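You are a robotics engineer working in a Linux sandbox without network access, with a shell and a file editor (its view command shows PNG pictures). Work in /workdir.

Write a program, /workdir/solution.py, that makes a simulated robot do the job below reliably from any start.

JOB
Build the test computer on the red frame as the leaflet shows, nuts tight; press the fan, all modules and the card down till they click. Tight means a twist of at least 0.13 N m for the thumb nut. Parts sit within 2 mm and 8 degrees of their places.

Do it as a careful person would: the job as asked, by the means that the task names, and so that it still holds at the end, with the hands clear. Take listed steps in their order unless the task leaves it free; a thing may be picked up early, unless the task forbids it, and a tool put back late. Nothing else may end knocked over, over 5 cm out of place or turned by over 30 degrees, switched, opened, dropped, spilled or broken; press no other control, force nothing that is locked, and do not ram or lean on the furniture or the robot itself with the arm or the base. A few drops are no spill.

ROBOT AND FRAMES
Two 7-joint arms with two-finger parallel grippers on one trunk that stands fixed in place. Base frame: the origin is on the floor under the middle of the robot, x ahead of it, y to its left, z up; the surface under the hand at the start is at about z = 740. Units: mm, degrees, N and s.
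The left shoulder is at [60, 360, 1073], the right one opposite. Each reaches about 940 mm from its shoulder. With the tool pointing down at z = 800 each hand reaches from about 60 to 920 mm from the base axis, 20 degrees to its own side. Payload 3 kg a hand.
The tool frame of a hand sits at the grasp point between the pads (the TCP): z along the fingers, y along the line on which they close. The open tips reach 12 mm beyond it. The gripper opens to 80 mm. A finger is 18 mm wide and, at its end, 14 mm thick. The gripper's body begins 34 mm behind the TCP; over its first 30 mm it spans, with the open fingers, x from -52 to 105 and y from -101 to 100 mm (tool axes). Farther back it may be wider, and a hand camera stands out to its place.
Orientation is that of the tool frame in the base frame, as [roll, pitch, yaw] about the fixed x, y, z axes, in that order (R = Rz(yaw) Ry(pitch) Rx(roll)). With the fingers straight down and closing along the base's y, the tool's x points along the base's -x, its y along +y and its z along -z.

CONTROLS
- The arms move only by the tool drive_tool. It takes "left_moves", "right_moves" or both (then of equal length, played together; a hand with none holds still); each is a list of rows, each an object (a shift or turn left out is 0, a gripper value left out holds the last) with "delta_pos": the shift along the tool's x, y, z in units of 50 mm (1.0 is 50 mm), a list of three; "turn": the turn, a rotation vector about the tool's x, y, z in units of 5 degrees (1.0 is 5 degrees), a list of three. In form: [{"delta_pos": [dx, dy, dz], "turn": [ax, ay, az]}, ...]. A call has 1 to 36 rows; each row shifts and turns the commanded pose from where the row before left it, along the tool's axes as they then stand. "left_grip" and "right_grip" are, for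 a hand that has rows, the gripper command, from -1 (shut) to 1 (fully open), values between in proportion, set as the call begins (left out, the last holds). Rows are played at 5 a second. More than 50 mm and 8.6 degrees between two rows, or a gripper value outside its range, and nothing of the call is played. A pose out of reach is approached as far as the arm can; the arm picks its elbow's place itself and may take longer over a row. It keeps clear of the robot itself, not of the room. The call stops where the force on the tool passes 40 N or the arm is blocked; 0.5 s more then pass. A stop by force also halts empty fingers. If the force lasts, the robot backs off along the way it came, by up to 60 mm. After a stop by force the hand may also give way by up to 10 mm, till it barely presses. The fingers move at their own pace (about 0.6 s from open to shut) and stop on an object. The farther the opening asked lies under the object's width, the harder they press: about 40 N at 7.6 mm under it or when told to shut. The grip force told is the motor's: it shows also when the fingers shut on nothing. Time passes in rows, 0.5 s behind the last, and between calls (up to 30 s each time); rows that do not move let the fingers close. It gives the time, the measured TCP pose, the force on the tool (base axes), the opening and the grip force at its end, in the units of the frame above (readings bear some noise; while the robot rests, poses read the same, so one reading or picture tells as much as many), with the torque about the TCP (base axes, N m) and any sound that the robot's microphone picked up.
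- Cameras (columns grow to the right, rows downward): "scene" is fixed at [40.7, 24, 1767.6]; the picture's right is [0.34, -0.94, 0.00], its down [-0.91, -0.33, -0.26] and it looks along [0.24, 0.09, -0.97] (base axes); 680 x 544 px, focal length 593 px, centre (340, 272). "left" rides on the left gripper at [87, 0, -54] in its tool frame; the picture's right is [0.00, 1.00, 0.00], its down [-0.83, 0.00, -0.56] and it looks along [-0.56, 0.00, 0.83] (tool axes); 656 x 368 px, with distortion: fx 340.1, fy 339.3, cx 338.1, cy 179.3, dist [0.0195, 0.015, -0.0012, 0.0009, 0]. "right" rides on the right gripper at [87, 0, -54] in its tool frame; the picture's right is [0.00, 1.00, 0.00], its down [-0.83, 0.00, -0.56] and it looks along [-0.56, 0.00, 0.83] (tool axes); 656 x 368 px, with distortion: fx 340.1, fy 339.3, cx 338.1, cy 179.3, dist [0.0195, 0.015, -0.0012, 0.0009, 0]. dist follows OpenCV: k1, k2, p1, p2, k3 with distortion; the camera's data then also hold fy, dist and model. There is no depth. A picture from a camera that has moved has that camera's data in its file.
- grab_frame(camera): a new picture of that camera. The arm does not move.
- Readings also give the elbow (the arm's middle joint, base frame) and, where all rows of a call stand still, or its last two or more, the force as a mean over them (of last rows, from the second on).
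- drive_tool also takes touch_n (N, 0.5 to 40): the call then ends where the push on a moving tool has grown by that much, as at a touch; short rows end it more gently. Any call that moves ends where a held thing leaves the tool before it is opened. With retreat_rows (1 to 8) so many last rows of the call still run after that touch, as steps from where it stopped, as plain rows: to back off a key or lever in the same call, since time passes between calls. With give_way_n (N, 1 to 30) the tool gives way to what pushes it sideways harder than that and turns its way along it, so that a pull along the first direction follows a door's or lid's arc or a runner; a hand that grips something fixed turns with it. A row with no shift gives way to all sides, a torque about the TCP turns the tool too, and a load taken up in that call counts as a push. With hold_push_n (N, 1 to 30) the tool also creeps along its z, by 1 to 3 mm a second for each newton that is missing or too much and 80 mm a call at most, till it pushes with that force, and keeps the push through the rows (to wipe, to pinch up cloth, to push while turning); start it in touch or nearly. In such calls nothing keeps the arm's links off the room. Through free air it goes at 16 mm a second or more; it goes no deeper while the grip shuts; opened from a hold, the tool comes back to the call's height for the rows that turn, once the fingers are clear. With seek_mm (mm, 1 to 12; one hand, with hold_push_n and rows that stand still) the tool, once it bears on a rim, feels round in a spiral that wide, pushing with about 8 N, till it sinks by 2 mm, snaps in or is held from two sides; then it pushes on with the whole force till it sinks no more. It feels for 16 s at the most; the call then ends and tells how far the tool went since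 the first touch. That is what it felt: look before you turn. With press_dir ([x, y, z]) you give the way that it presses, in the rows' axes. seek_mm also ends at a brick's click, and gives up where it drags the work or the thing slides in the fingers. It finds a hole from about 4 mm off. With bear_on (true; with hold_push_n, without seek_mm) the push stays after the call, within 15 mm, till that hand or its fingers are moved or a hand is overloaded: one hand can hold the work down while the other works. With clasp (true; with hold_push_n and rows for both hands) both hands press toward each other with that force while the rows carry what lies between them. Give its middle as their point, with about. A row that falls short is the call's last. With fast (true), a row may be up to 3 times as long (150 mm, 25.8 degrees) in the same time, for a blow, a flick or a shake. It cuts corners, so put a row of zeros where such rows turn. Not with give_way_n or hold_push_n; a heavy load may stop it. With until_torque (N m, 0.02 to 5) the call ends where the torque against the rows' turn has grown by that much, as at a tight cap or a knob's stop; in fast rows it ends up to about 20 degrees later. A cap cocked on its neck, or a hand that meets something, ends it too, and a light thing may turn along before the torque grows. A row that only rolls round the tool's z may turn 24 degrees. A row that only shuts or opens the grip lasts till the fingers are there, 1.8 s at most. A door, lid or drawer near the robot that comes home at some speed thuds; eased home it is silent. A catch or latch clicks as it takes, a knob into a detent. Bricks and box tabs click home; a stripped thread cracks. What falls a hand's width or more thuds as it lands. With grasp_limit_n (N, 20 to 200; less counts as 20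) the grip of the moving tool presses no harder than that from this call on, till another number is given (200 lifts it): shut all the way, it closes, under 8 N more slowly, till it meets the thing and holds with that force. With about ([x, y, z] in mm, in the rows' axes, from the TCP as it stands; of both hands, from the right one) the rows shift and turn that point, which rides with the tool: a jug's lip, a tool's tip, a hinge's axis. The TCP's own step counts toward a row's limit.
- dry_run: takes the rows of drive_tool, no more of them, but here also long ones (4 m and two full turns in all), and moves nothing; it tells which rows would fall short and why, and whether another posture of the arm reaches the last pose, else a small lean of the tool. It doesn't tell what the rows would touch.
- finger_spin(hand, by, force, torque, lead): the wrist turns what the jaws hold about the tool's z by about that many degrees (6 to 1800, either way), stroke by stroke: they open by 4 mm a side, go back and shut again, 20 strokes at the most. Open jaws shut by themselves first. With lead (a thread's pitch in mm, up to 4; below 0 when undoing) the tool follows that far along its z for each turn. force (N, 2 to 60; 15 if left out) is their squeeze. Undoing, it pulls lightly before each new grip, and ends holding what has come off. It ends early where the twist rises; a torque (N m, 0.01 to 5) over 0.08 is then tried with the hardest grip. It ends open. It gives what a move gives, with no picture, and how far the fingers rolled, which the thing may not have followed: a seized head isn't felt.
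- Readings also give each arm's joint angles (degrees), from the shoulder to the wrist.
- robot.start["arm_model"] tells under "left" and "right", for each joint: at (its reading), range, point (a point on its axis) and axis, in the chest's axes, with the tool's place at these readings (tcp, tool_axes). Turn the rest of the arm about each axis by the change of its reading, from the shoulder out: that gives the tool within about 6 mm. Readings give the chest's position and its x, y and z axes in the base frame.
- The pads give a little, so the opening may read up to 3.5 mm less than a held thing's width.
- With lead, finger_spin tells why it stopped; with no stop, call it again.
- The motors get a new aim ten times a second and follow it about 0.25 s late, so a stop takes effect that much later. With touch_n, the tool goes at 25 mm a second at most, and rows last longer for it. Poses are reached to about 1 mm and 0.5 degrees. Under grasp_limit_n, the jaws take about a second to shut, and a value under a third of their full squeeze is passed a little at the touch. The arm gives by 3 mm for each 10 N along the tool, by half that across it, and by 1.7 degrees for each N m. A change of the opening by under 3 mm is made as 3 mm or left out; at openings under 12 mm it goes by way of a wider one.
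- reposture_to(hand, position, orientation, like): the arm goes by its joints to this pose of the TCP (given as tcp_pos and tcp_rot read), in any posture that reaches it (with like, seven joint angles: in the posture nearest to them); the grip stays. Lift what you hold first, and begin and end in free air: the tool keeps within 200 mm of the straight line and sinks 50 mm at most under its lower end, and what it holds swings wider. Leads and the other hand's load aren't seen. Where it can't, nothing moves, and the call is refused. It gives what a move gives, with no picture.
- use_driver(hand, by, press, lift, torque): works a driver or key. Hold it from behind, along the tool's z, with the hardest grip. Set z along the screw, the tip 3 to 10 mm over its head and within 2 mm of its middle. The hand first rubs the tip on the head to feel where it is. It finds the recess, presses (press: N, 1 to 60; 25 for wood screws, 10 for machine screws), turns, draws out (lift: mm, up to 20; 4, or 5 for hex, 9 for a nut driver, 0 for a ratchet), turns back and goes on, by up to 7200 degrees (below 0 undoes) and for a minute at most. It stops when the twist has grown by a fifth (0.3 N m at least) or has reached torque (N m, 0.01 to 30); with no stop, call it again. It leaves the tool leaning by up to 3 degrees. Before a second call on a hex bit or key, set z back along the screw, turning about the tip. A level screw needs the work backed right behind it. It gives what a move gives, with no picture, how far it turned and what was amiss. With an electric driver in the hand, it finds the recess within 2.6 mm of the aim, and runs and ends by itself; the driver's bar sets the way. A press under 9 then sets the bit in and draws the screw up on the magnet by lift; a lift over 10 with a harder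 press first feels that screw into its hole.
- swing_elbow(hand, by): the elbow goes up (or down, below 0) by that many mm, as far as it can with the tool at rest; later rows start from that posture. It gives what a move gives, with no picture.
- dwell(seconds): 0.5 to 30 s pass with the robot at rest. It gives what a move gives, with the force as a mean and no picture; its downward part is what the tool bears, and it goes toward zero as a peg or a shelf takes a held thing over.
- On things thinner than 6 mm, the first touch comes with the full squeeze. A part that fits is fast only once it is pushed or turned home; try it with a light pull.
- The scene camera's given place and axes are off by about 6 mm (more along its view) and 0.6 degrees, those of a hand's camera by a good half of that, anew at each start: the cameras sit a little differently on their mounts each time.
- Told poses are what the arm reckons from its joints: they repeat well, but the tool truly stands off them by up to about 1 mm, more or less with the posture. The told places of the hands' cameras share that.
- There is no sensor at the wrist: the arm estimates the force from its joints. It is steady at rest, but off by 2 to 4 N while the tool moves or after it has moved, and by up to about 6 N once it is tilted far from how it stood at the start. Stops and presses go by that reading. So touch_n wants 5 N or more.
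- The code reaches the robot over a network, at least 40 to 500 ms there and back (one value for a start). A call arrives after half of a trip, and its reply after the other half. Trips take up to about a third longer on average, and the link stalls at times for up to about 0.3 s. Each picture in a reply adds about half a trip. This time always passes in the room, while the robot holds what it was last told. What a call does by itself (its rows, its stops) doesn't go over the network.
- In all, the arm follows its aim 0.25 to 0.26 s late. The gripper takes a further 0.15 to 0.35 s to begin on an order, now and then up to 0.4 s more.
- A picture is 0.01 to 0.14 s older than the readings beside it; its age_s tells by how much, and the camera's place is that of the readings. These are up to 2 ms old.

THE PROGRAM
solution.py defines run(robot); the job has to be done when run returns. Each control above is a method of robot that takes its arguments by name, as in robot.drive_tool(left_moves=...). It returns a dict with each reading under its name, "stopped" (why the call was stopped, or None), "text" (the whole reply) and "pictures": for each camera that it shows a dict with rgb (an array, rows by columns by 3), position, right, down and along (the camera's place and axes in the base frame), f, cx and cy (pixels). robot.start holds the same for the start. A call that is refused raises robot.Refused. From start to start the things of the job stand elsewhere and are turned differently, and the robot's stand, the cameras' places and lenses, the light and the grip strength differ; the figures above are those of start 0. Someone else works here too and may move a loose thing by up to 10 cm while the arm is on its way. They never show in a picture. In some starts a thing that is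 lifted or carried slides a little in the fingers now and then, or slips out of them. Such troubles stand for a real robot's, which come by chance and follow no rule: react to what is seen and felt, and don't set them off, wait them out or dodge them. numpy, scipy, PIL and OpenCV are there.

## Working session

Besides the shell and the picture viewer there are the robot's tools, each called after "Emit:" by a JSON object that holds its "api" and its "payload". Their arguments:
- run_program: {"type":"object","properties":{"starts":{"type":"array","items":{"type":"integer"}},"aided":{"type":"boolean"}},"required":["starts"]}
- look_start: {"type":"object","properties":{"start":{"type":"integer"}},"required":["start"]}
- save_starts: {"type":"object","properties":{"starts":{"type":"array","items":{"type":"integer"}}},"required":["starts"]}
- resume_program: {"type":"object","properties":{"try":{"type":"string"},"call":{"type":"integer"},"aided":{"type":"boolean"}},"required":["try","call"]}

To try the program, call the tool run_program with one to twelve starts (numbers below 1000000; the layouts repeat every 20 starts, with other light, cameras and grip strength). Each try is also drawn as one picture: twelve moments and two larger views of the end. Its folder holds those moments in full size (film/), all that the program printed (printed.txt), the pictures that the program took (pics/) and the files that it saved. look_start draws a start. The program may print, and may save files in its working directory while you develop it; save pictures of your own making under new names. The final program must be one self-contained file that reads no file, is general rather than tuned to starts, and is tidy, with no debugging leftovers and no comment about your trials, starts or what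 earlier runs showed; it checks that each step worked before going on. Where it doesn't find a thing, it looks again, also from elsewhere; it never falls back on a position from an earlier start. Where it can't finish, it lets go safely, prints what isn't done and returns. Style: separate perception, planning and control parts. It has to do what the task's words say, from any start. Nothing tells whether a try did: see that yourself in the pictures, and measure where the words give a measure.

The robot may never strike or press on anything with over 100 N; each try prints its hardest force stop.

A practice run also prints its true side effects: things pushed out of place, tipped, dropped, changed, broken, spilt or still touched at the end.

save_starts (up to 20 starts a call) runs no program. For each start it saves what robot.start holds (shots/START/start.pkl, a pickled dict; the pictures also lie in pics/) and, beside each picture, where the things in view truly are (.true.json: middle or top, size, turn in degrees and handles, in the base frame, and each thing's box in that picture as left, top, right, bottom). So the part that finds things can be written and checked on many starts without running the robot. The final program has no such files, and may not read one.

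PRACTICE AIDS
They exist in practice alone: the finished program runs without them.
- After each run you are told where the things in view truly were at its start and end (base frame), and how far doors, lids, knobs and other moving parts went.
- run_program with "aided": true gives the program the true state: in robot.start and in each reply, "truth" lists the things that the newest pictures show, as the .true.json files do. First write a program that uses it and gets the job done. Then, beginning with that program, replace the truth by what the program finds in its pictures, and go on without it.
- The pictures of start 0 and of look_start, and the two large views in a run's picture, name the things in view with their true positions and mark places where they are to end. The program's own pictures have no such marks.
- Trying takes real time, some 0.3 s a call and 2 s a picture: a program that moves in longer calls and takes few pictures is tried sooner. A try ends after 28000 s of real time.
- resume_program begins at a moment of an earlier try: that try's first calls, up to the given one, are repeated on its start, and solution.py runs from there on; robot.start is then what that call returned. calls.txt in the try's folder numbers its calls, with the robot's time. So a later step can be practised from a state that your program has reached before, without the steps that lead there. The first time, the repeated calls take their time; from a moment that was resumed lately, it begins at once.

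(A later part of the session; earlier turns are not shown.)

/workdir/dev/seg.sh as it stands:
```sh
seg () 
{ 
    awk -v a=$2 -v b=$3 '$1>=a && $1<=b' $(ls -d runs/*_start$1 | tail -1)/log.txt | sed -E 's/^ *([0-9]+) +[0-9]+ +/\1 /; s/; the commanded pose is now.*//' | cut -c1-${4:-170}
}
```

Emit:
{"api": "run_program", "payload": {"starts": [612,613,614,615,616,617,618,619,620,621,622,623]}}

```text
start 612: the program ran to its end; ended at 1905 s after 889 calls; force stops 1, the hardest at 40 N; side effects: none; picture: runs/063_start612/film.png
truly, at the start (base frame, mm): nylon spacer middle [303.0, -155.0, 754.0], turned -7.0 degrees; nylon spacer middle [542.0, 28.0, 754.0], turned 2.0 degrees; nylon spacer middle [222.0, 173.0, 746.0], turned 175.0 degrees; nylon spacer middle [434.0, 96.0, 754.0], turned 31.0 degrees; blue main board middle [487.0, 246.0, 770.0], turned 2.0 degrees; processor middle [291.0, 260.0, 757.0], turned -85.0 degrees; alloy heat sink middle [310.0, 188.0, 763.0], turned -7.0 degrees; test drive middle [466.0, -332.0, 783.0], turned -90.0 degrees; clock cell middle [416.0, -375.0, 758.0], turned 0.0 degrees; thumb nut middle [288.0, -189.0, 755.0], turned -163.0 degrees; thumb nut middle [366.0, -290.0, 755.0], turned -178.0 degrees; thumb nut middle [305.0, 86.0, 755.0], turned 148.0 degrees; thumb nut middle [340.0, -202.0, 755.0], turned 116.0 degrees; cooler fan middle [349.0, -349.0, 755.0], turned 169.0 degrees; green memory module middle [461.0, -230.0, 764.0], turned 0.0 degrees; green memory module middle [461.0, -276.0, 764.0], turned 0.0 degrees
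truly, at the end (base frame, mm): nylon spacer middle [344.0, 58.0, 764.0], turned -12.0 degrees; nylon spacer middle [500.0, 58.0, 764.0], turned 7.0 degrees; blue main board middle [421.0, -20.0, 785.0], turned -90.0 degrees; alloy heat sink middle [415.0, -11.0, 794.0], turned -90.0 degrees; test drive middle [422.0, -150.0, 793.0], turned -90.0 degrees; clock cell middle [378.0, 5.0, 781.0], turned -88.0 degrees; thumb nut middle [344.0, 58.0, 779.0], turned 174.0 degrees; thumb nut middle [344.0, -98.0, 779.0], turned 152.0 degrees; thumb nut middle [500.0, 58.0, 779.0], turned 172.0 degrees; thumb nut middle [500.0, -98.0, 779.0], turned 169.0 degrees; cooler fan middle [415.0, -11.0, 810.0], turned 180.0 degrees; green memory module middle [465.0, -20.0, 789.0], turned -90.0 degrees; green memory module middle [485.0, -20.0, 789.0], turned -90.0 degrees; power module middle [379.0, -72.0, 793.0], turned -90.0 degrees; network card middle [349.0, -5.0, 799.0], turned -90.0 degrees; yellow duster middle [435.0, -614.0, 762.0], its own corners [[488.0, -558.0, 741.0], [533.0, -644.0, 743.0], [403.0, -582.0, 792.0], [383.0, -539.0, 741.0]], 20% lying open

start 613: the program ran to its end; ended at 1621 s after 744 calls; force stops 0; side effects: none; picture: runs/063_start613/film.png
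truly, at the start (base frame, mm): nylon spacer middle [299.0, -31.0, 754.0], turned -9.0 degrees; nylon spacer middle [544.0, 193.0, 754.0], turned -14.0 degrees; nylon spacer middle [361.0, 21.0, 754.0], turned 122.0 degrees; nylon spacer middle [394.0, 96.0, 754.0], turned -96.0 degrees; blue main board middle [453.0, 340.0, 763.0], turned 84.0 degrees; processor middle [341.0, 260.0, 757.0], turned -85.0 degrees; alloy heat sink middle [306.0, 191.0, 763.0], turned 14.0 degrees; test drive middle [516.0, -332.0, 783.0], turned -90.0 degrees; clock cell middle [466.0, -375.0, 758.0], turned 0.0 degrees; thumb nut middle [291.0, 253.0, 755.0], turned 53.0 degrees; thumb nut middle [293.0, -92.0, 755.0], turned -136.0 degrees; thumb nut middle [421.0, -229.0, 755.0], turned -174.0 degrees; thumb nut middle [339.0, 93.0, 755.0], turned 129.0 degrees; cooler fan middle [404.0, -387.0, 755.0], turned -86.0 degrees; green memory module middle [511.0, -230.0, 764.0], turned 0.0 degrees; green memory module middle [511.0, -276.0, 764.0], turned 0.0 degrees
truly, at the end (base frame, mm): nylon spacer middle [398.0, -101.0, 764.0], turned 14.0 degrees; blue main board middle [476.0, -23.0, 785.0], turned -90.0 degrees; alloy heat sink middle [469.0, -13.0, 794.0], turned 90.0 degrees; test drive middle [476.0, -153.0, 793.0], turned -91.0 degrees; clock cell middle [432.0, 2.0, 781.0], turned -92.0 degrees; thumb nut middle [397.0, -101.0, 779.0], turned 40.0 degrees; thumb nut middle [398.0, 55.0, 779.0], turned -153.0 degrees; thumb nut middle [553.0, -101.0, 779.0], turned 113.0 degrees; cooler fan middle [469.0, -13.0, 810.0], turned -90.0 degrees; green memory module middle [520.0, -23.0, 789.0], turned -90.0 degrees; green memory module middle [540.0, -23.0, 788.0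], turned -90.0 degrees; power module middle [434.0, -75.0, 793.0], turned -90.0 degrees; network card middle [404.0, -7.0, 799.0], turned -90.0 degrees; yellow duster middle [485.0, -614.0, 762.0], its own corners [[538.0, -558.0, 741.0], [583.0, -644.0, 743.0], [453.0, -582.0, 792.0], [433.0, -539.0, 741.0]], 20% lying open; lens brush middle [661.0, -535.0, 783.0], turned -90.0 degrees; bottle cap middle [661.0, -605.0, 755.0], turned -90.0 degrees

start 614: the program ran to its end; ended at 912 s after 426 calls; force stops 0; side effects: none; picture: runs/063_start614/film.png
truly, at the start (base frame, mm): nylon spacer middle [354.0, 19.0, 754.0], turned -148.0 degrees; nylon spacer middle [611.0, 75.0, 746.0], turned -175.0 degrees; nylon spacer middle [357.0, -136.0, 754.0], turned -179.0 degrees; nylon spacer middle [350.0, 86.0, 754.0], turned -84.0 degrees; blue main board middle [515.0, 339.0, 770.0], turned 2.0 degrees; processor middle [341.0, 410.0, 757.0], turned -85.0 degrees; alloy heat sink middle [346.0, 322.0, 763.0], turned -93.0 degrees; test drive middle [516.0, -182.0, 783.0], turned -90.0 degrees; clock cell middle [466.0, -225.0, 758.0], turned 0.0 degrees; thumb nut middle [273.0, 37.0, 749.0], turned 92.0 degrees; thumb nut middle [271.0, 179.0, 749.0], turned 94.0 degrees; thumb nut middle [272.0, -262.0, 747.0], turned 81.0 degrees; thumb nut middle [331.0, 224.0, 755.0], turned -83.0 degrees; cooler fan middle [371.0, -216.0, 755.0], turned -86.0 degrees; green memory module middle [511.0, -80.0, 764.0], turned 0.0 degrees; green memory module middle [511.0, -126.0, 764.0], turned 0.0 degrees
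truly, at the end (base frame, mm): nylon spacer middle [554.0, 50.0, 764.0], turned -159.0 degrees; nylon spacer middle [639.0, 153.0, 746.0], turned -171.0 degrees; nylon spacer middle [398.0, 206.0, 764.0], turned -178.0 degrees; nylon spacer middle [554.0, 205.0, 764.0], turned -86.0 degrees; blue main board middle [515.0, 339.0, 770.0], turned 2.0 degrees; processor middle [341.0, 410.0, 757.0], turned -85.0 degrees; alloy heat sink middle [346.0, 322.0, 763.0], turned -93.0 degrees; test drive middle [516.0, -182.0, 783.0], turned -90.0 degrees; clock cell middle [466.0, -225.0, 758.0], turned 0.0 degrees; thumb nut middle [273.0, 37.0, 749.0], turned 92.0 degrees; thumb nut middle [271.0, 179.0, 749.0], turned 94.0 degrees; thumb nut middle [272.0, -262.0, 747.0], turned 81.0 degrees; thumb nut middle [331.0, 224.0, 755.0], turned -83.0 degrees; cooler fan middle [371.0, -216.0, 755.0], turned -86.0 degrees; green memory module middle [511.0, -80.0, 764.0], turned 0.0 degrees; green memory module middle [511.0, -126.0, 764.0], turned 0.0 degrees
Stopped: the spacer is out of reach where it lies. Not put in: spacer, board, thumb nut, thumb nut, thumb nut, thumb nut, processor, clock cell, heat sink, fan, memory module, memory module, drive, card, power module.

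start 615: the program ran to its end; ended at 1537 s after 773 calls; force stops 0; side effects: none; picture: runs/063_start615/film.png
truly, at the start (base frame, mm): nylon spacer middle [251.0, 31.0, 754.0], turned -163.0 degrees; nylon spacer middle [573.0, 131.0, 746.0], turned 30.0 degrees; nylon spacer middle [311.0, 101.0, 754.0], turned -114.0 degrees; nylon spacer middle [242.0, 392.0, 754.0], turned 137.0 degrees; blue main board middle [501.0, 437.0, 769.0], turned -170.0 degrees; processor middle [291.0, 410.0, 757.0], turned -85.0 degrees; alloy heat sink middle [281.0, 305.0, 763.0], turned -102.0 degrees; test drive middle [466.0, -182.0, 783.0], turned -90.0 degrees; clock cell middle [416.0, -225.0, 758.0], turned 0.0 degrees; thumb nut middle [217.0, -171.0, 747.0], turned 105.0 degrees; thumb nut middle [392.0, -156.0, 755.0], turned -88.0 degrees; thumb nut middle [222.0, -240.0, 747.0], turned -111.0 degrees; thumb nut middle [245.0, -70.0, 755.0], turned 146.0 degrees; cooler fan middle [333.0, -214.0, 755.0], turned 61.0 degrees; green memory module middle [461.0, -80.0, 764.0], turned 0.0 degrees; green memory module middle [461.0, -126.0, 764.0], turned 0.0 degrees
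truly, at the end (base frame, mm): nylon spacer middle [347.0, 207.0, 764.0], turned -170.0 degrees; nylon spacer middle [502.0, 206.0, 764.0], turned 22.0 degrees; blue main board middle [425.0, 129.0, 785.0], turned -90.0 degrees; alloy heat sink middle [418.0, 140.0, 794.0], turned -90.0 degrees; test drive middle [425.0, -1.0, 793.0], turned -90.0 degrees; clock cell middle [381.0, 154.0, 781.0], turned -92.0 degrees; thumb nut middle [346.0, 51.0, 779.0], turned 94.0 degrees; thumb nut middle [502.0, 51.0, 779.0], turned -91.0 degrees; thumb nut middle [347.0, 207.0, 779.0], turned -113.0 degrees; thumb nut middle [503.0, 207.0, 779.0], turned 145.0 degrees; cooler fan middle [418.0, 140.0, 810.0], turned 90.0 degrees; green memory module middle [469.0, 129.0, 789.0], turned -90.0 degrees; green memory module middle [489.0, 129.0, 788.0], turned -90.0 degrees; power module middle [383.0, 77.0, 793.0], turned -90.0 degrees; network card middle [353.0, 144.0, 799.0], turned -90.0 degrees; yellow duster middle [435.0, -464.0, 762.0], its own corners [[488.0, -408.0, 741.0], [533.0, -494.0, 743.0], [403.0, -432.0, 792.0], [383.0, -389.0, 741.0]], 20% lying open

start 616: the program ran to its end; ended at 1829 s after 842 calls; force stops 0; side effects: none; picture: runs/063_start616/film.png
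truly, at the start (base frame, mm): nylon spacer middle [521.0, 289.0, 754.0], turned 115.0 degrees; nylon spacer middle [226.0, 271.0, 746.0], turned 18.0 degrees; nylon spacer middle [325.0, -50.0, 754.0], turned -125.0 degrees; nylon spacer middle [504.0, 256.0, 754.0], turned 105.0 degrees; blue main board middle [485.0, 402.0, 770.0], turned -4.0 degrees; processor middle [291.0, 410.0, 757.0], turned -85.0 degrees; alloy heat sink middle [296.0, 322.0, 763.0], turned -93.0 degrees; test drive middle [466.0, -182.0, 783.0], turned -90.0 degrees; thumb nut middle [223.0, 222.0, 749.0], turned 81.0 degrees; thumb nut middle [221.0, 153.0, 747.0], turned 174.0 degrees; thumb nut middle [286.0, 169.0, 755.0], turned 118.0 degrees; thumb nut middle [215.0, -173.0, 749.0], turned 107.0 degrees; cooler fan middle [337.0, -248.0, 755.0], turned 113.0 degrees; green memory module middle [461.0, -80.0, 764.0], turned 0.0 degrees; green memory module middle [461.0, -126.0, 764.0], turned 0.0 degrees; power module middle [273.0, -138.0, 768.0], turned -90.0 degrees
truly, at the end (base frame, mm): blue main board middle [423.0, 126.0, 785.0], turned -89.0 degrees; alloy heat sink middle [417.0, 136.0, 794.0], turned -89.0 degrees; test drive middle [425.0, -4.0, 793.0], turned -90.0 degrees; clock cell middle [379.0, 150.0, 781.0], turned -88.0 degrees; thumb nut middle [345.0, 204.0, 779.0], turned -97.0 degrees; thumb nut middle [502.0, 49.0, 779.0], turned 132.0 degrees; thumb nut middle [501.0, 205.0, 779.0], turned 86.0 degrees; thumb nut middle [346.0, 48.0, 779.0], turned -67.0 degrees; cooler fan middle [417.0, 136.0, 810.0], turned 91.0 degrees; green memory module middle [467.0, 126.0, 789.0], turned -89.0 degrees; green memory module middle [487.0, 126.0, 789.0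], turned -89.0 degrees; power module middle [382.0, 73.0, 793.0], turned -89.0 degrees; network card middle [351.0, 140.0, 799.0], turned -89.0 degrees; yellow duster middle [435.0, -464.0, 762.0], its own corners [[488.0, -408.0, 741.0], [533.0, -494.0, 743.0], [403.0, -432.0, 792.0], [383.0, -389.0, 741.0]], 20% lying open; tube cap middle [611.0, -528.0, 747.0], turned -90.0 degrees; scrap tray middle [626.0, 635.0, 752.0], turned -90.0 degrees

start 617: the program ran to its end; ended at 1908 s after 869 calls; force stops 2, the hardest at 42 N; side effects: none; picture: runs/063_start617/film.png
truly, at the start (base frame, mm): nylon spacer middle [355.0, 412.0, 746.0], turned 43.0 degrees; nylon spacer middle [336.0, 230.0, 754.0], turned 112.0 degrees; nylon spacer middle [327.0, -215.0, 754.0], turned 41.0 degrees; nylon spacer middle [542.0, 11.0, 754.0], turned 146.0 degrees; blue main board middle [449.0, 302.0, 770.0], turned -90.0 degrees; processor middle [291.0, 360.0, 757.0], turned -85.0 degrees; alloy heat sink middle [264.0, 260.0, 763.0], turned -81.0 degrees; test drive middle [466.0, -232.0, 783.0], turned -90.0 degrees; clock cell middle [416.0, -275.0, 758.0], turned 0.0 degrees; thumb nut middle [223.0, -9.0, 747.0], turned -118.0 degrees; thumb nut middle [320.0, -126.0, 755.0], turned -23.0 degrees; thumb nut middle [560.0, -156.0, 747.0], turned 178.0 degrees; thumb nut middle [263.0, 84.0, 755.0], turned -151.0 degrees; cooler fan middle [275.0, -316.0, 753.0], turned 144.0 degrees; green memory module middle [461.0, -130.0, 764.0], turned 0.0 degrees; green memory module middle [461.0, -176.0, 764.0], turned 0.0 degrees
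truly, at the end (base frame, mm): nylon spacer middle [346.0, 155.0, 764.0], turned 33.0 degrees; nylon spacer middle [347.0, 0.0, 764.0], turned 35.0 degrees; nylon spacer middle [501.0, 157.0, 764.0], turned 158.0 degrees; blue main board middle [424.0, 78.0, 785.0], turned -89.0 degrees; alloy heat sink middle [418.0, 88.0, 794.0], turned -89.0 degrees; test drive middle [426.0, -51.0, 793.0], turned -89.0 degrees; clock cell middle [380.0, 101.0, 782.0], turned -91.0 degrees; thumb nut middle [345.0, 155.0, 779.0], turned -123.0 degrees; thumb nut middle [347.0, -1.0, 779.0], turned -47.0 degrees; thumb nut middle [503.0, 1.0, 779.0], turned 129.0 degrees; thumb nut middle [501.0, 157.0, 779.0], turned -138.0 degrees; cooler fan middle [418.0, 88.0, 810.0], turned -179.0 degrees; green memory module middle [468.0, 79.0, 789.0], turned -89.0 degrees; green memory module middle [488.0, 79.0, 789.0], turned -89.0 degrees; power module middle [383.0, 26.0, 793.0], turned -89.0 degrees; network card middle [352.0, 93.0, 799.0], turned -89.0 degrees

start 618: the program ran to its end; ended at 1622 s after 779 calls; force stops 1, the hardest at 40 N; side effects: none; picture: runs/063_start618/film.png
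truly, at the start (base frame, mm): nylon spacer middle [420.0, 109.0, 754.0], turned -70.0 degrees; nylon spacer middle [485.0, 250.0, 754.0], turned -156.0 degrees; nylon spacer middle [552.0, 262.0, 754.0], turned 166.0 degrees; nylon spacer middle [374.0, 3.0, 746.0], turned 167.0 degrees; blue main board middle [606.0, 418.0, 772.0], turned 98.0 degrees; processor middle [441.0, 410.0, 757.0], turned -85.0 degrees; alloy heat sink middle [396.0, 332.0, 763.0], turned -162.0 degrees; test drive middle [616.0, -182.0, 783.0], turned -90.0 degrees; clock cell middle [566.0, -225.0, 758.0], turned 0.0 degrees; thumb nut middle [439.0, -80.0, 755.0], turned -131.0 degrees; thumb nut middle [494.0, -51.0, 755.0], turned -67.0 degrees; thumb nut middle [405.0, -208.0, 755.0], turned -98.0 degrees; thumb nut middle [371.0, -52.0, 747.0], turned -131.0 degrees; cooler fan middle [469.0, -240.0, 755.0], turned 26.0 degrees; green memory module middle [611.0, -80.0, 764.0], turned 0.0 degrees; green memory module middle [611.0, -126.0, 764.0], turned 0.0 degrees
truly, at the end (base frame, mm): nylon spacer middle [496.0, 48.0, 764.0], turned -160.0 degrees; nylon spacer middle [650.0, 206.0, 764.0], turned 155.0 degrees; nylon spacer middle [494.0, 204.0, 764.0], turned 157.0 degrees; blue main board middle [573.0, 126.0, 785.0], turned -89.0 degrees; alloy heat sink middle [566.0, 136.0, 794.0], turned -89.0 degrees; test drive middle [575.0, -3.0, 793.0], turned -89.0 degrees; clock cell middle [528.0, 151.0, 781.0], turned -89.0 degrees; thumb nut middle [652.0, 50.0, 779.0], turned -143.0 degrees; thumb nut middle [650.0, 206.0, 779.0], turned -66.0 degrees; thumb nut middle [496.0, 48.0, 779.0], turned -124.0 degrees; thumb nut middle [494.0, 204.0, 779.0], turned -156.0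 degrees; cooler fan middle [566.0, 136.0, 810.0], turned 1.0 degrees; green memory module middle [617.0, 127.0, 789.0], turned -89.0 degrees; green memory module middle [637.0, 127.0, 788.0], turned -89.0 degrees; power module middle [532.0, 74.0, 793.0], turned -89.0 degrees; network card middle [501.0, 140.0, 799.0], turned -89.0 degrees

start 619: the program ran to its end; ended at 1652 s after 851 calls; force stops 0; side effects: none; picture: runs/063_start619/film.png
truly, at the start (base frame, mm): nylon spacer middle [337.0, -48.0, 754.0], turned -41.0 degrees; nylon spacer middle [397.0, 311.0, 746.0], turned -15.0 degrees; nylon spacer middle [275.0, -21.0, 746.0], turned -126.0 degrees; nylon spacer middle [409.0, -224.0, 754.0], turned 170.0 degrees; blue main board middle [499.0, 202.0, 770.0], turned -90.0 degrees; processor middle [341.0, 260.0, 757.0], turned -85.0 degrees; alloy heat sink middle [317.0, 183.0, 763.0], turned 148.0 degrees; test drive middle [516.0, -332.0, 783.0], turned -90.0 degrees; clock cell middle [466.0, -375.0, 758.0], turned 0.0 degrees; thumb nut middle [271.0, 53.0, 747.0], turned -8.0 degrees; thumb nut middle [321.0, 82.0, 755.0], turned -123.0 degrees; thumb nut middle [317.0, -10.0, 755.0], turned 86.0 degrees; thumb nut middle [353.0, -13.0, 755.0], turned -6.0 degrees; cooler fan middle [375.0, -408.0, 754.0], turned 174.0 degrees; green memory module middle [511.0, -230.0, 764.0], turned 0.0 degrees; green memory module middle [511.0, -276.0, 764.0], turned 0.0 degrees
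truly, at the end (base frame, mm): nylon spacer middle [555.0, 54.0, 764.0], turned -45.0 degrees; nylon spacer middle [399.0, 55.0, 764.0], turned -29.0 degrees; blue main board middle [476.0, -24.0, 785.0], turned -90.0 degrees; alloy heat sink middle [470.0, -14.0, 794.0], turned 90.0 degrees; test drive middle [476.0, -154.0, 793.0], turned -90.0 degrees; clock cell middle [432.0, -1.0, 782.0], turned -91.0 degrees; thumb nut middle [398.0, -102.0, 779.0], turned -22.0 degrees; thumb nut middle [399.0, 54.0, 779.0], turned -125.0 degrees; thumb nut middle [554.0, -102.0, 779.0], turned 55.0 degrees; thumb nut middle [555.0, 54.0, 779.0], turned 8.0 degrees; cooler fan middle [470.0, -14.0, 810.0], turned 180.0 degrees; green memory module middle [520.0, -24.0, 789.0], turned -90.0 degrees; green memory module middle [540.0, -24.0, 789.0], turned -90.0 degrees; power module middle [434.0, -76.0, 793.0], turned -90.0 degrees; network card middle [404.0, -9.0, 799.0], turned -90.0 degrees; yellow duster middle [485.0, -614.0, 762.0], its own corners [[538.0, -558.0, 741.0], [583.0, -644.0, 743.0], [453.0, -582.0, 792.0], [433.0, -539.0, 741.0]], 20% lying open

start 620: the program ran to its end; ended at 2686 s after 1180 calls; force stops 1, the hardest at 44 N; side effects: none; picture: runs/063_start620/film.png
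truly, at the start (base frame, mm): nylon spacer middle [277.0, 190.0, 754.0], turned -158.0 degrees; nylon spacer middle [220.0, 426.0, 746.0], turned -26.0 degrees; nylon spacer middle [230.0, 196.0, 746.0], turned 102.0 degrees; nylon spacer middle [331.0, 3.0, 754.0], turned 88.0 degrees; blue main board middle [443.0, 469.0, 772.0], turned 82.0 degrees; processor middle [291.0, 460.0, 757.0], turned -85.0 degrees; alloy heat sink middle [281.0, 353.0, 763.0], turned -19.0 degrees; test drive middle [466.0, -132.0, 783.0], turned -90.0 degrees; clock cell middle [416.0, -175.0, 758.0], turned 0.0 degrees; thumb nut middle [243.0, 474.0, 755.0], turned 38.0 degrees; thumb nut middle [305.0, 79.0, 755.0], turned 171.0 degrees; thumb nut middle [225.0, -4.0, 747.0], turned -32.0 degrees; cooler fan middle [351.0, -208.0, 754.0], turned 4.0 degrees; green memory module middle [461.0, -30.0, 764.0], turned 0.0 degrees; green memory module middle [461.0, -76.0, 764.0], turned 0.0 degrees; power module middle [273.0, -88.0, 768.0], turned -90.0 degrees
truly, at the end (base frame, mm): nylon spacer middle [346.0, 257.0, 764.0], turned -168.0 degrees; nylon spacer middle [349.0, 102.0, 764.0], turned 11.0 degrees; nylon spacer middle [502.0, 261.0, 764.0], turned 82.0 degrees; blue main board middle [425.0, 181.0, 785.0], turned -89.0 degrees; alloy heat sink middle [419.0, 191.0, 794.0], turned -89.0 degrees; test drive middle [428.0, 51.0, 793.0], turned -89.0 degrees; clock cell middle [381.0, 204.0, 782.0], turned -88.0 degrees; thumb nut middle [346.0, 257.0, 779.0], turned 30.0 degrees; thumb nut middle [349.0, 102.0, 779.0], turned 7.0 degrees; thumb nut middle [502.0, 260.0, 779.0], turned -156.0 degrees; cooler fan middle [419.0, 191.0, 810.0], turned 0.0 degrees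; green memory module middle [469.0, 183.0, 789.0], turned -89.0 degrees; green memory module middle [489.0, 182.0, 788.0], turned -89.0 degrees; power module middle [385.0, 128.0, 793.0], turned -89.0 degrees; network card middle [353.0, 195.0, 799.0], turned -88.0 degrees; yellow duster middle [435.0, -414.0, 762.0], its own corners [[488.0, -358.0, 741.0], [533.0, -444.0, 743.0], [403.0, -382.0, 792.0], [383.0, -339.0, 741.0]], 20% lying open

start 621: the program ran to its end; ended at 1701 s after 910 calls; force stops 1, the hardest at 40 N; side effects: none; picture: runs/063_start621/film.png
truly, at the start (base frame, mm): nylon spacer middle [372.0, 93.0, 746.0], turned -54.0 degrees; nylon spacer middle [449.0, -282.0, 754.0], turned 64.0 degrees; nylon spacer middle [459.0, 179.0, 754.0], turned -111.0 degrees; blue main board middle [661.0, 294.0, 768.0], turned 105.0 degrees; processor middle [441.0, 260.0, 757.0], turned -85.0 degrees; alloy heat sink middle [375.0, 175.0, 762.0], turned 49.0 degrees; test drive middle [616.0, -332.0, 783.0], turned -90.0 degrees; clock cell middle [566.0, -375.0, 758.0], turned 0.0 degrees; thumb nut middle [711.0, 6.0, 747.0], turned -82.0 degrees; thumb nut middle [414.0, -390.0, 755.0], turned 141.0 degrees; thumb nut middle [410.0, -348.0, 755.0], turned 36.0 degrees; thumb nut middle [370.0, -7.0, 749.0], turned 85.0 degrees; cooler fan middle [471.0, -366.0, 755.0], turned -86.0 degrees; green memory module middle [611.0, -230.0, 764.0], turned 0.0 degrees; green memory module middle [611.0, -276.0, 764.0], turned 0.0 degrees; power module middle [423.0, -288.0, 768.0], turned -90.0 degrees
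truly, at the end (base frame, mm): test drive middle [576.0, -151.0, 793.0], turned -90.0 degrees; thumb nut middle [655.0, -100.0, 779.0], turned 9.0 degrees; power module middle [535.0, -74.0, 793.0], turned -90.0 degrees; network card middle [505.0, -7.0, 799.0], turned -90.0 degrees; yellow duster middle [585.0, -614.0, 762.0], its own corners [[638.0, -559.0, 741.0], [683.0, -644.0, 743.0], [553.0, -582.0, 792.0], [533.0, -539.0, 741.0]], 20% lying open

start 622: the program ran to its end; ended at 1587 s after 724 calls; force stops 0; side effects: none; picture: runs/063_start622/film.png
truly, at the start (base frame, mm): nylon spacer middle [394.0, 205.0, 754.0], turned 81.0 degrees; nylon spacer middle [294.0, -103.0, 754.0], turned -37.0 degrees; nylon spacer middle [295.0, 268.0, 754.0], turned 69.0 degrees; nylon spacer middle [610.0, -4.0, 746.0], turned -109.0 degrees; blue main board middle [588.0, 384.0, 766.0], turned 0.0 degrees; processor middle [341.0, 360.0, 757.0], turned -85.0 degrees; alloy heat sink middle [346.0, 272.0, 763.0], turned -93.0 degrees; test drive middle [516.0, -232.0, 783.0], turned -90.0 degrees; clock cell middle [466.0, -275.0, 758.0], turned 0.0 degrees; thumb nut middle [272.0, -160.0, 749.0], turned -91.0 degrees; thumb nut middle [354.0, 181.0, 755.0], turned -28.0 degrees; thumb nut middle [471.0, -313.0, 747.0], turned 83.0 degrees; thumb nut middle [328.0, 26.0, 755.0], turned 53.0 degrees; cooler fan middle [400.0, -279.0, 755.0], turned 19.0 degrees; green memory module middle [511.0, -130.0, 764.0], turned 0.0 degrees; green memory module middle [511.0, -176.0, 764.0], turned 0.0 degrees
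truly, at the end (base frame, mm): blue main board middle [473.0, 79.0, 785.0], turned -89.0 degrees; test drive middle [475.0, -51.0, 793.0], turned -89.0 degrees; thumb nut middle [396.0, 0.0, 779.0], turned -119.0 degrees; thumb nut middle [394.0, 156.0, 779.0], turned 76.0 degrees; network card middle [401.0, 93.0, 799.0], turned -89.0 degrees; yellow duster middle [485.0, -514.0, 762.0], its own corners [[538.0, -458.0, 741.0], [583.0, -544.0, 743.0], [453.0, -482.0, 792.0], [433.0, -439.0, 741.0]], 20% lying open; tube cap middle [661.0, -578.0, 747.0], turned -90.0 degrees; bottle cap middle [661.0, -505.0, 755.0], turned -90.0 degrees

start 623: the program ran to its end; ended at 1627 s after 815 calls; force stops 3, the hardest at 40 N; side effects: none; picture: runs/063_start623/film.png
truly, at the start (base frame, mm): nylon spacer middle [220.0, 68.0, 746.0], turned 138.0 degrees; nylon spacer middle [221.0, 123.0, 746.0], turned 34.0 degrees; nylon spacer middle [306.0, -51.0, 754.0], turned -63.0 degrees; nylon spacer middle [300.0, 284.0, 754.0], turned -137.0 degrees; blue main board middle [410.0, 450.0, 766.0], turned 31.0 degrees; processor middle [291.0, 410.0, 757.0], turned -85.0 degrees; alloy heat sink middle [231.0, 320.0, 763.0], turned -177.0 degrees; test drive middle [466.0, -182.0, 783.0], turned -90.0 degrees; clock cell middle [416.0, -225.0, 758.0], turned 0.0 degrees; thumb nut middle [335.0, 280.0, 755.0], turned 51.0 degrees; thumb nut middle [221.0, -253.0, 747.0], turned 47.0 degrees; thumb nut middle [293.0, 215.0, 755.0], turned 44.0 degrees; cooler fan middle [342.0, -230.0, 755.0], turned -105.0 degrees; green memory module middle [461.0, -80.0, 764.0], turned 0.0 degrees; green memory module middle [461.0, -126.0, 764.0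], turned 0.0 degrees; power module middle [273.0, -138.0, 768.0], turned -90.0 degrees
truly, at the end (base frame, mm): nylon spacer middle [501.0, 203.0, 764.0], turned 25.0 degrees; nylon spacer middle [345.0, 204.0, 764.0], turned -146.0 degrees; blue main board middle [422.0, 126.0, 785.0], turned -90.0 degrees; alloy heat sink middle [416.0, 136.0, 794.0], turned 90.0 degrees; test drive middle [422.0, -4.0, 793.0], turned -91.0 degrees; clock cell middle [379.0, 151.0, 781.0], turned -91.0 degrees; thumb nut middle [501.0, 203.0, 779.0], turned 26.0 degrees; thumb nut middle [344.0, 49.0, 779.0], turned 12.0 degrees; thumb nut middle [500.0, 47.0, 779.0], turned 20.0 degrees; thumb nut middle [345.0, 205.0, 779.0], turned 52.0 degrees; cooler fan middle [416.0, 136.0, 810.0], turned -90.0 degrees; green memory module middle [466.0, 126.0, 789.0], turned -90.0 degrees; green memory module middle [486.0, 126.0, 789.0], turned -90.0 degrees; power module middle [380.0, 74.0, 793.0], turned -90.0 degrees; network card middle [351.0, 142.0, 799.0], turned -90.0 degrees; yellow duster middle [435.0, -464.0, 762.0], its own corners [[488.0, -408.0, 741.0], [533.0, -494.0, 743.0], [403.0, -432.0, 792.0], [383.0, -389.0, 741.0]], 20% lying open
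```

```bash
cd /workdir
for s in 612 613 615 616 617 618 619 620 621 622 623; do L=runs/063_start$s/log.txt; echo "$s clicked $(grep -c 'PUSH.*clicked' $L) tight $(grep -c 'torque asked' $L) | $(grep TROUBLE $L | awk '{$2=$3=$4="";printf "%s;",$0}' | sed 's/  */ /g; s/the //g' | cut -c1-330)"; done; . dev/seg.sh; seg 614 85 200 135 | grep -v -E "stock - \[\] +\+ +n|SEEK|base |REFUSED" | head -40
```

```text
612 clicked 5 tight 4 | 417 heat sink is no longer in hand;
613 clicked 5 tight 4 | 98 spacer is not where it was seen;167 processor is not where it was seen;
615 clicked 5 tight 4 | 25 spacer is not where it was seen;275 right hand was stopped on its way;324 right hand was stopped on its way;327 right hand was stopped on its way;
616 clicked 5 tight 4 | 73 spacer has something in its way;499 processor is no longer in hand;
617 clicked 5 tight 4 | 141 spacer has been slid aside;782 right hand was stopped on its way;
618 clicked 5 tight 4 | 671 card is not seen in other hand;
619 clicked 5 tight 4 | 
620 clicked 5 tight 4 | 105 spacer has something in its way;541 heat sink is no longer in hand;863 drive is no longer in hand;882 drive has been slid aside;902 drive has been slid aside;920 drive has been slid aside;938 drive has been slid aside;958 drive has been slid aside;978 drive has been slid aside;997 drive has been slid aside;1015 drive has bee
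621 clicked 5 tight 4 | 164 thumb nut is not where it was seen;
622 clicked 5 tight 4 | 
623 clicked 5 tight 4 | 
85 held 0.73 [ 0.  0. -0.  0. -0. -0.] [-0.3  0.1  8.4]  
93 touch_down 1 left 22.8 (0.2 0.3|-0.0 0.2 0.16)  -> left 0.4 (0.6 0.2|-0.0 0.1 0.16) F[-1.1 -1.1  3.2] gap 10.4
97 sits True 0.84 [-0.3  0.5  0.8] t0.3 
97 === step 2 spacer real 443
97 take spacer [ 357.  -135.8  754. ] t0 left cost 0.7 lean 0 open 25  
101 reloc spacer 0.79 [-0.3 -0.3 -0.   0.   0.   0. ] t0 
103 reloc spacer 0.76 [ 0. -0.  0.  0.  0.  0.] t0 
107 closed gap 10.4 [-0.6 -0.3 -0.1] F [-1.1 -2.3  1.1]
112 held 0.77 [-0.3  0.1 -0.3  0.  -0.  -0. ] [-0.9  0.1  8.1]  
114 held 0.73 [ 0.1  0.  -0.1 -0.  -0.1 -0. ] [-0.8  0.1  8. ]  
117 touch_down 1 left 23.2 (-0.3 -0.3|-0.1 0.2 -0.03)  -> left 0.7 (0.4 -0.4|-0.2 0.2 -0.13) F[-1.2 -1.9  0.8] gap 10.4
121 sits True 0.86 [ 0.4 -0.3  0.8] t0.2 
121 === step 3 spacer real 493
136 stock - ['spacer'] + spacer(391,-327 t85 s28) n 18
136 TROUBLE Lost the spacer is out of reach where it lies
140 stock - [] + spacer(392,-326 t89 s40) n 18
140 stock - ['spacer'] + spacer(392,-326 t89 s40) n 18
140 take spacer [ 392.3 -326.8  746. ] t89 right cost 18.2 lean 44 open 25 rest 
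143 reloc spacer 0.48 [1.8 0.2 0.  0.  0.  1.7] t90 
145 reloc spacer 0.20 [ 0.   0.1  0.   0.  -0.   0.3] t90 
149 closed gap 0.0 [17.5 -0.4 17.5] F [-2.7  0.4  1.7]
149 TROUBLE Lost the spacer was missed by the fingers
153 stock - [] + spacer(392,-326 t89 s24) n 18
153 stock - ['spacer'] + spacer(392,-326 t89 s24) n 18
159 stock - ['spacer'] + spacer(390,-323 t89 s25) n 18
166 stock - ['spacer'] + spacer(388,-317 t89 s31) n 18
166 take spacer [ 389.  -317.8  746. ] t89 right cost 24.1 lean 45 open 25 rest 
170 reloc spacer 0.35 [-8.  -3.5 -0.  -0.   0.  -1.7] t89 
170 TROUBLE Lost the spacer is not where it was seen
174 stock - [] + spacer(392,-326 t89 s27) n 18
174 stock - ['spacer'] + spacer(392,-326 t89 s27) n 18
180 stock - ['spacer'] + spacer(396,-323 t89 s24) n 18
187 stock - ['spacer'] + spacer(396,-323 t89 s24) n 18
187 take spacer [ 396.5 -323.4  746. ] t89 left cost 24.7 lean 29 open 25 rest 
190 reloc spacer 0.39 [-10.4  -3.7  -0.   -0.   -0.  -92.1] t89 
190 TROUBLE Lost the spacer is not where it was seen
```

```bash
cd /workdir; wc -l src/*; cat dev/seg.sh; ls runs | tail -15
```

```text
    11 src/00_head.py
    98 src/10_geometry.py
   197 src/20_shapes.py
    76 src/25_parts.py
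   161 src/26_kinds.py
    40 src/27_hand.py
   274 src/30_vision.py
   351 src/35_finding.py
   149 src/36_strays.py
   180 src/38_tracking.py
    99 src/50_kinematics.py
   118 src/55_planning.py
   341 src/56_grasping.py
   119 src/57_sliding.py
   277 src/60_arm.py
   113 src/65_survey.py
   187 src/70_handling.py
   211 src/75_fitting.py
   139 src/80_job.py
  3141 total
seg () 
{ 
    awk -v a=$2 -v b=$3 '$1>=a && $1<=b' $(ls -d runs/*_start$1 | tail -1)/log.txt | sed -E 's/^ *([0-9]+) +[0-9]+ +/\1 /; s/; the commanded pose is now.*//' | cut -c1-${4:-170}
}
062_start609
062_start610
062_start611
063_start612
063_start613
063_start614
063_start615
063_start616
063_start617
063_start618
063_start619
063_start620
063_start621
063_start622
063_start623
```

```bash
cd /workdir; cat src/65_survey*
```

```text
# ----------------------------------------------------------------------------
# Control, second part: looking round
# ----------------------------------------------------------------------------

class Surveyor:
    def __init__(self, pilot):
        self.pilot, self.navigator = pilot, pilot.navigator
        self.scene, self.arms = self.navigator.scene, self.navigator.arms

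    @property
    def held(self):
        return [arm.held for arm in self.arms if arm.held]

    def views(self, arm, *views):
        """Shots of targets, each given with a distance and perhaps a pitch and a yaw, as far as the arm can take them."""
        shots = []
        for view in views:
            tool = self.navigator.viewpoint(arm, *view)
            if tool is not None:
                self.pilot.go(arm, tool, None if arm.held or arm.gap > WIDEST - 1 else WIDEST)
                shots.append(arm.look())
                if arm.held:
                    shots[-1].riders.append(Body(arm.held.shape, shots[-1].tool @ arm.held.pose))
        return shots

    def nearest_arm(self, point):
        return min(self.arms, key=lambda arm: np.linalg.norm(point - arm.kinematics.shoulder)
                   + 120 * arm.parked + 200 * bool(arm.held))

    def seek(self, finder, targets):
        """What a finder makes out from high up over one of the targets, and the shot of it."""
        for target in targets:
            for shot in self.views(self.nearest_arm(target), (target, 460)):
                found = finder(shot)
                if found is not None:
                    return found, shot
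        raise Trouble("the red frame was not found")

    def mat_views(self, side, yaw=0):
        """Views that cover the left (-1) or the right (1) half of the mat and the table round it."""
        return [(apply(self.scene.mat.pose, (28 + side * x, y, -10)), 330, 34, yaw)
                for x, y in ((0, -30 - 80 * side), (270, -115), (270, 45))]

    def survey(self):
        """Finds the frame, calibrates both hand cameras on it, and finds the parts."""
        targets = np.array([(x, y, 740.0) for x in (520, 400, 640) for y in (30, -150, 250)])
        frame, high = self.seek(find_frame, targets)
        self.scene.lay_out(frame)
        shots = []
        for arm in sorted(self.arms, key=lambda arm: arm.parked):
            own = [high] if high.lens is arm.lens else []
            own += self.views(arm, (apply(frame.pose, (28, 0, 0)), 240, 10, 80 * arm.inward), *self.mat_views(arm.inward))
            balance_colours(arm.lens, own, self.scene.mat)
            if not calibrate(arm.lens, own, frame):
                raise Trouble(f"the {arm.side} camera could not be calibrated")
            shots += own
        self.scene.lay_out(frame)
        self.scene.leaflet.shape = leaflet_room(TopView(shots, self.scene).leaflet_feet())
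        self.take_stock(shots)

    def take_stock(self, shots, wanted=None):
        if shots:
            take_stock(shots, self.scene, self.held, wanted)

    def look_round(self, point, distance):
        """Shots of a point from two sides."""
        arm = self.nearest_arm(point)
        return self.views(arm, (point, distance), (point, distance, 20, 80 * arm.inward))

    def weakest(self, kind):
        """The loose part of a kind that is least sure to be there."""
        return min((part for part in self.scene.loose if part.kind is kind), key=lambda part: part.score, default=None)

    def sure_of(self, kind):
        weakest = self.weakest(kind)
        return self.scene.missing(kind, self.held) <= 0 and (weakest is None or weakest.score > SURE)

    def retrace(self, lost):
        """Seeks a lost part where it may have come to rest, and looks from near by at what only seems to be it."""
        self.scene.stray, kind = lost.part, lost.part.kind
        for point in lost.points:
            shots, checked = self.look_round(np.r_[point[:2], FRAME_TOP], 270), []
            self.take_stock(shots, kind)
            while len(checked) < 3 and self.scene.missing(kind, self.held) <= 0:
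                part = self.weakest(kind)
                if part is None or part.score > SURE + 0.08:
                    return
                if any(np.linalg.norm(part.middle - place) < 25 for place in checked):
                    part.score += 0.1
                    break
                checked.append(part.middle)
                shots += self.look_round(part.middle, 120 + kind.shape.radius)
                self.take_stock(shots, kind)
            if self.sure_of(kind):
                return
        if self.scene.missing(kind, self.held) > 0:
            self.search(kind, 0)

    def search(self, kind, yaw):
        """Looks over the whole table till there is no doubt about the parts of a kind."""
        shots = []
        for arm in sorted(self.arms, key=lambda arm: arm.parked):
            shots += self.views(arm, *self.mat_views(arm.inward, arm.inward * yaw))
            self.take_stock(shots, kind)
            if self.sure_of(kind):
                return

    def find_computer(self):
        """Finds the frame again when it is not where it was."""
        before = self.scene.landmark
        finder = find_frame if before is self.scene.frame else lambda shot: find_board(shot, before)
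        found, _ = self.seek(finder, [apply(before.pose, (x, y, 0)) for x, y in ((20, 0), (-60, -50), (100, -50))])
        self.scene.move_computer(found.pose @ inverse(before.pose), None)
```

```bash
cd /workdir; . dev/seg.sh; seg 614 0 135 200 | grep -v "^[0-9]* drive_tool" | head -90; head -c 1500 runs/063_start614/printed.txt
```

```text
11 calib True [-2.7  4.2 -4.7  0.1 -0.1  0.4] [475.5 127.6 757.1] -90.03 5
20 calib True [-0.8  0.3 -3.6 -0.4 -0.1 -0.1] [475.9 128.4 758. ] -89.96 4
20 stock - [] + board(514,338 t0 s79) drive(515,-182 t0 s100) module(510,-79 t0 s100) module(511,-126 t0 s100) card(544,-250 t93 s74) module(323,-137 t0 s100) sink(345,321 t1 s74) fan(371,-215 t0 s85)
20 === step 0 spacer real 265
20 take spacer [611.3  74.4 746. ] t0 left cost 1.4 lean 0 open 25  
24 reloc spacer 0.15 [ -8.2  -0.8  -0.   69.3  67.5 -64. ] t89 
24 TROUBLE Lost the spacer is not where it was seen
30 stock - [] + spacer(590,-192 t0 s25) n 18
34 stock - ['spacer'] +  n 17
41 stock - [] +  n 17
48 stock - [] + spacer(392,-328 t86 s26) n 18
48 take spacer [350.1  86.1 754. ] t0 left cost 0.7 lean 0 open 25  
51 reloc spacer 0.87 [-0.1 -0.1 -0.   0.   0.   0. ] t0 
53 reloc spacer 0.82 [ 0. -0.  0.  0.  0.  0.] t0 
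55 closed gap 10.4 [ 0.2 -0.1  0.9] F [ 0.4 -0.6  3.4]
60 held 0.69 [-0.3  0.1 -0.3  0.   0.2 -0. ] [-0.2  0.1  9.1]  
60 base frame 0.84 [-0.3 -0.5  0.  -0.1] total [-0.3 -0.5  0.  -0.1]
62 held 0.65 [ 0.2  0.1 -0.1  0.   0.1 -0. ] [-0.   0.1  9. ]  
62 base frame 0.80 [-0.3 -0.3  0.  -0.1] total [-0.7 -0.8  0.  -0.2]
64 touch_down 1 left 23.8 (0.1 0.3|0.1 -0.0 0.13)  -> left -0.0 (0.5 0.2|0.1 0.2 0.13) F[-3.   2.2 14.4] gap 10.4
70 base frame 0.86 [ 0.4 -0.   0.   0. ] total [-0.3 -0.8  0.1 -0.1]
70 sits True 0.76 [ 0.2 -0.3  0.4] t0.6 
70 === step 1 spacer real 391
70 take spacer [354.   19.2 754. ] t0 left cost 0.8 lean 0 open 25  
74 reloc spacer 0.77 [-0.  -0.2 -0.   0.   0.   0. ] t0 
76 reloc spacer 0.55 [ 0.1 -0.2 -0.   0.   0.   0. ] t0 
78 closed gap 10.4 [-0.2 -0.1  0.1] F [-1.4 -2.7  3.6]
83 held 0.83 [-0.1  0.1 -0.1  0.   0.2 -0. ] [-0.3  0.1  8.5]  
83 base frame 0.78 [ 0.3  0.3 -0.3  0.1] total [-0.  -0.6 -0.2 -0. ]
85 held 0.73 [ 0.  0. -0.  0. -0. -0.] [-0.3  0.1  8.4]  
85 base frame 0.71 [ 0.1 -0.  -0.1  0. ] total [ 0.1 -0.6 -0.3 -0. ]
93 touch_down 1 left 22.8 (0.2 0.3|-0.0 0.2 0.16)  -> left 0.4 (0.6 0.2|-0.0 0.1 0.16) F[-1.1 -1.1  3.2] gap 10.4
97 base frame 0.78 [ 0.1  0.  -0.1 -0. ] total [ 0.2 -0.6 -0.4 -0. ]
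97 sits True 0.84 [-0.3  0.5  0.8] t0.3 
97 === step 2 spacer real 443
97 take spacer [ 357.  -135.8  754. ] t0 left cost 0.7 lean 0 open 25  
101 reloc spacer 0.79 [-0.3 -0.3 -0.   0.   0.   0. ] t0 
103 reloc spacer 0.76 [ 0. -0.  0.  0.  0.  0.] t0 
107 closed gap 10.4 [-0.6 -0.3 -0.1] F [-1.1 -2.3  1.1]
112 held 0.77 [-0.3  0.1 -0.3  0.  -0.  -0. ] [-0.9  0.1  8.1]  
112 base frame 0.82 [ 0.1 -0.3 -0.5  0.1] total [ 0.3 -0.8 -0.9  0. ]
114 held 0.73 [ 0.1  0.  -0.1 -0.  -0.1 -0. ] [-0.8  0.1  8. ]  
114 base frame 0.70 [-0.3  0.4 -0.1 -0.1] total [-0.  -0.4 -1.  -0.1]
117 touch_down 1 left 23.2 (-0.3 -0.3|-0.1 0.2 -0.03)  -> left 0.7 (0.4 -0.4|-0.2 0.2 -0.13) F[-1.2 -1.9  0.8] gap 10.4
121 base frame 0.84 [ 0.  -0.5  0.1  0. ] total [ 0.  -0.8 -0.9 -0.1]
121 sits True 0.86 [ 0.4 -0.3  0.8] t0.2 
121 === step 3 spacer real 493
129 stock - [] +  n 18
Stopped: the spacer is out of reach where it lies. Not put in: spacer, board, thumb nut, thumb nut, thumb nut, thumb nut, processor, clock cell, heat sink, fan, memory module, memory module, drive, card, power module.
```

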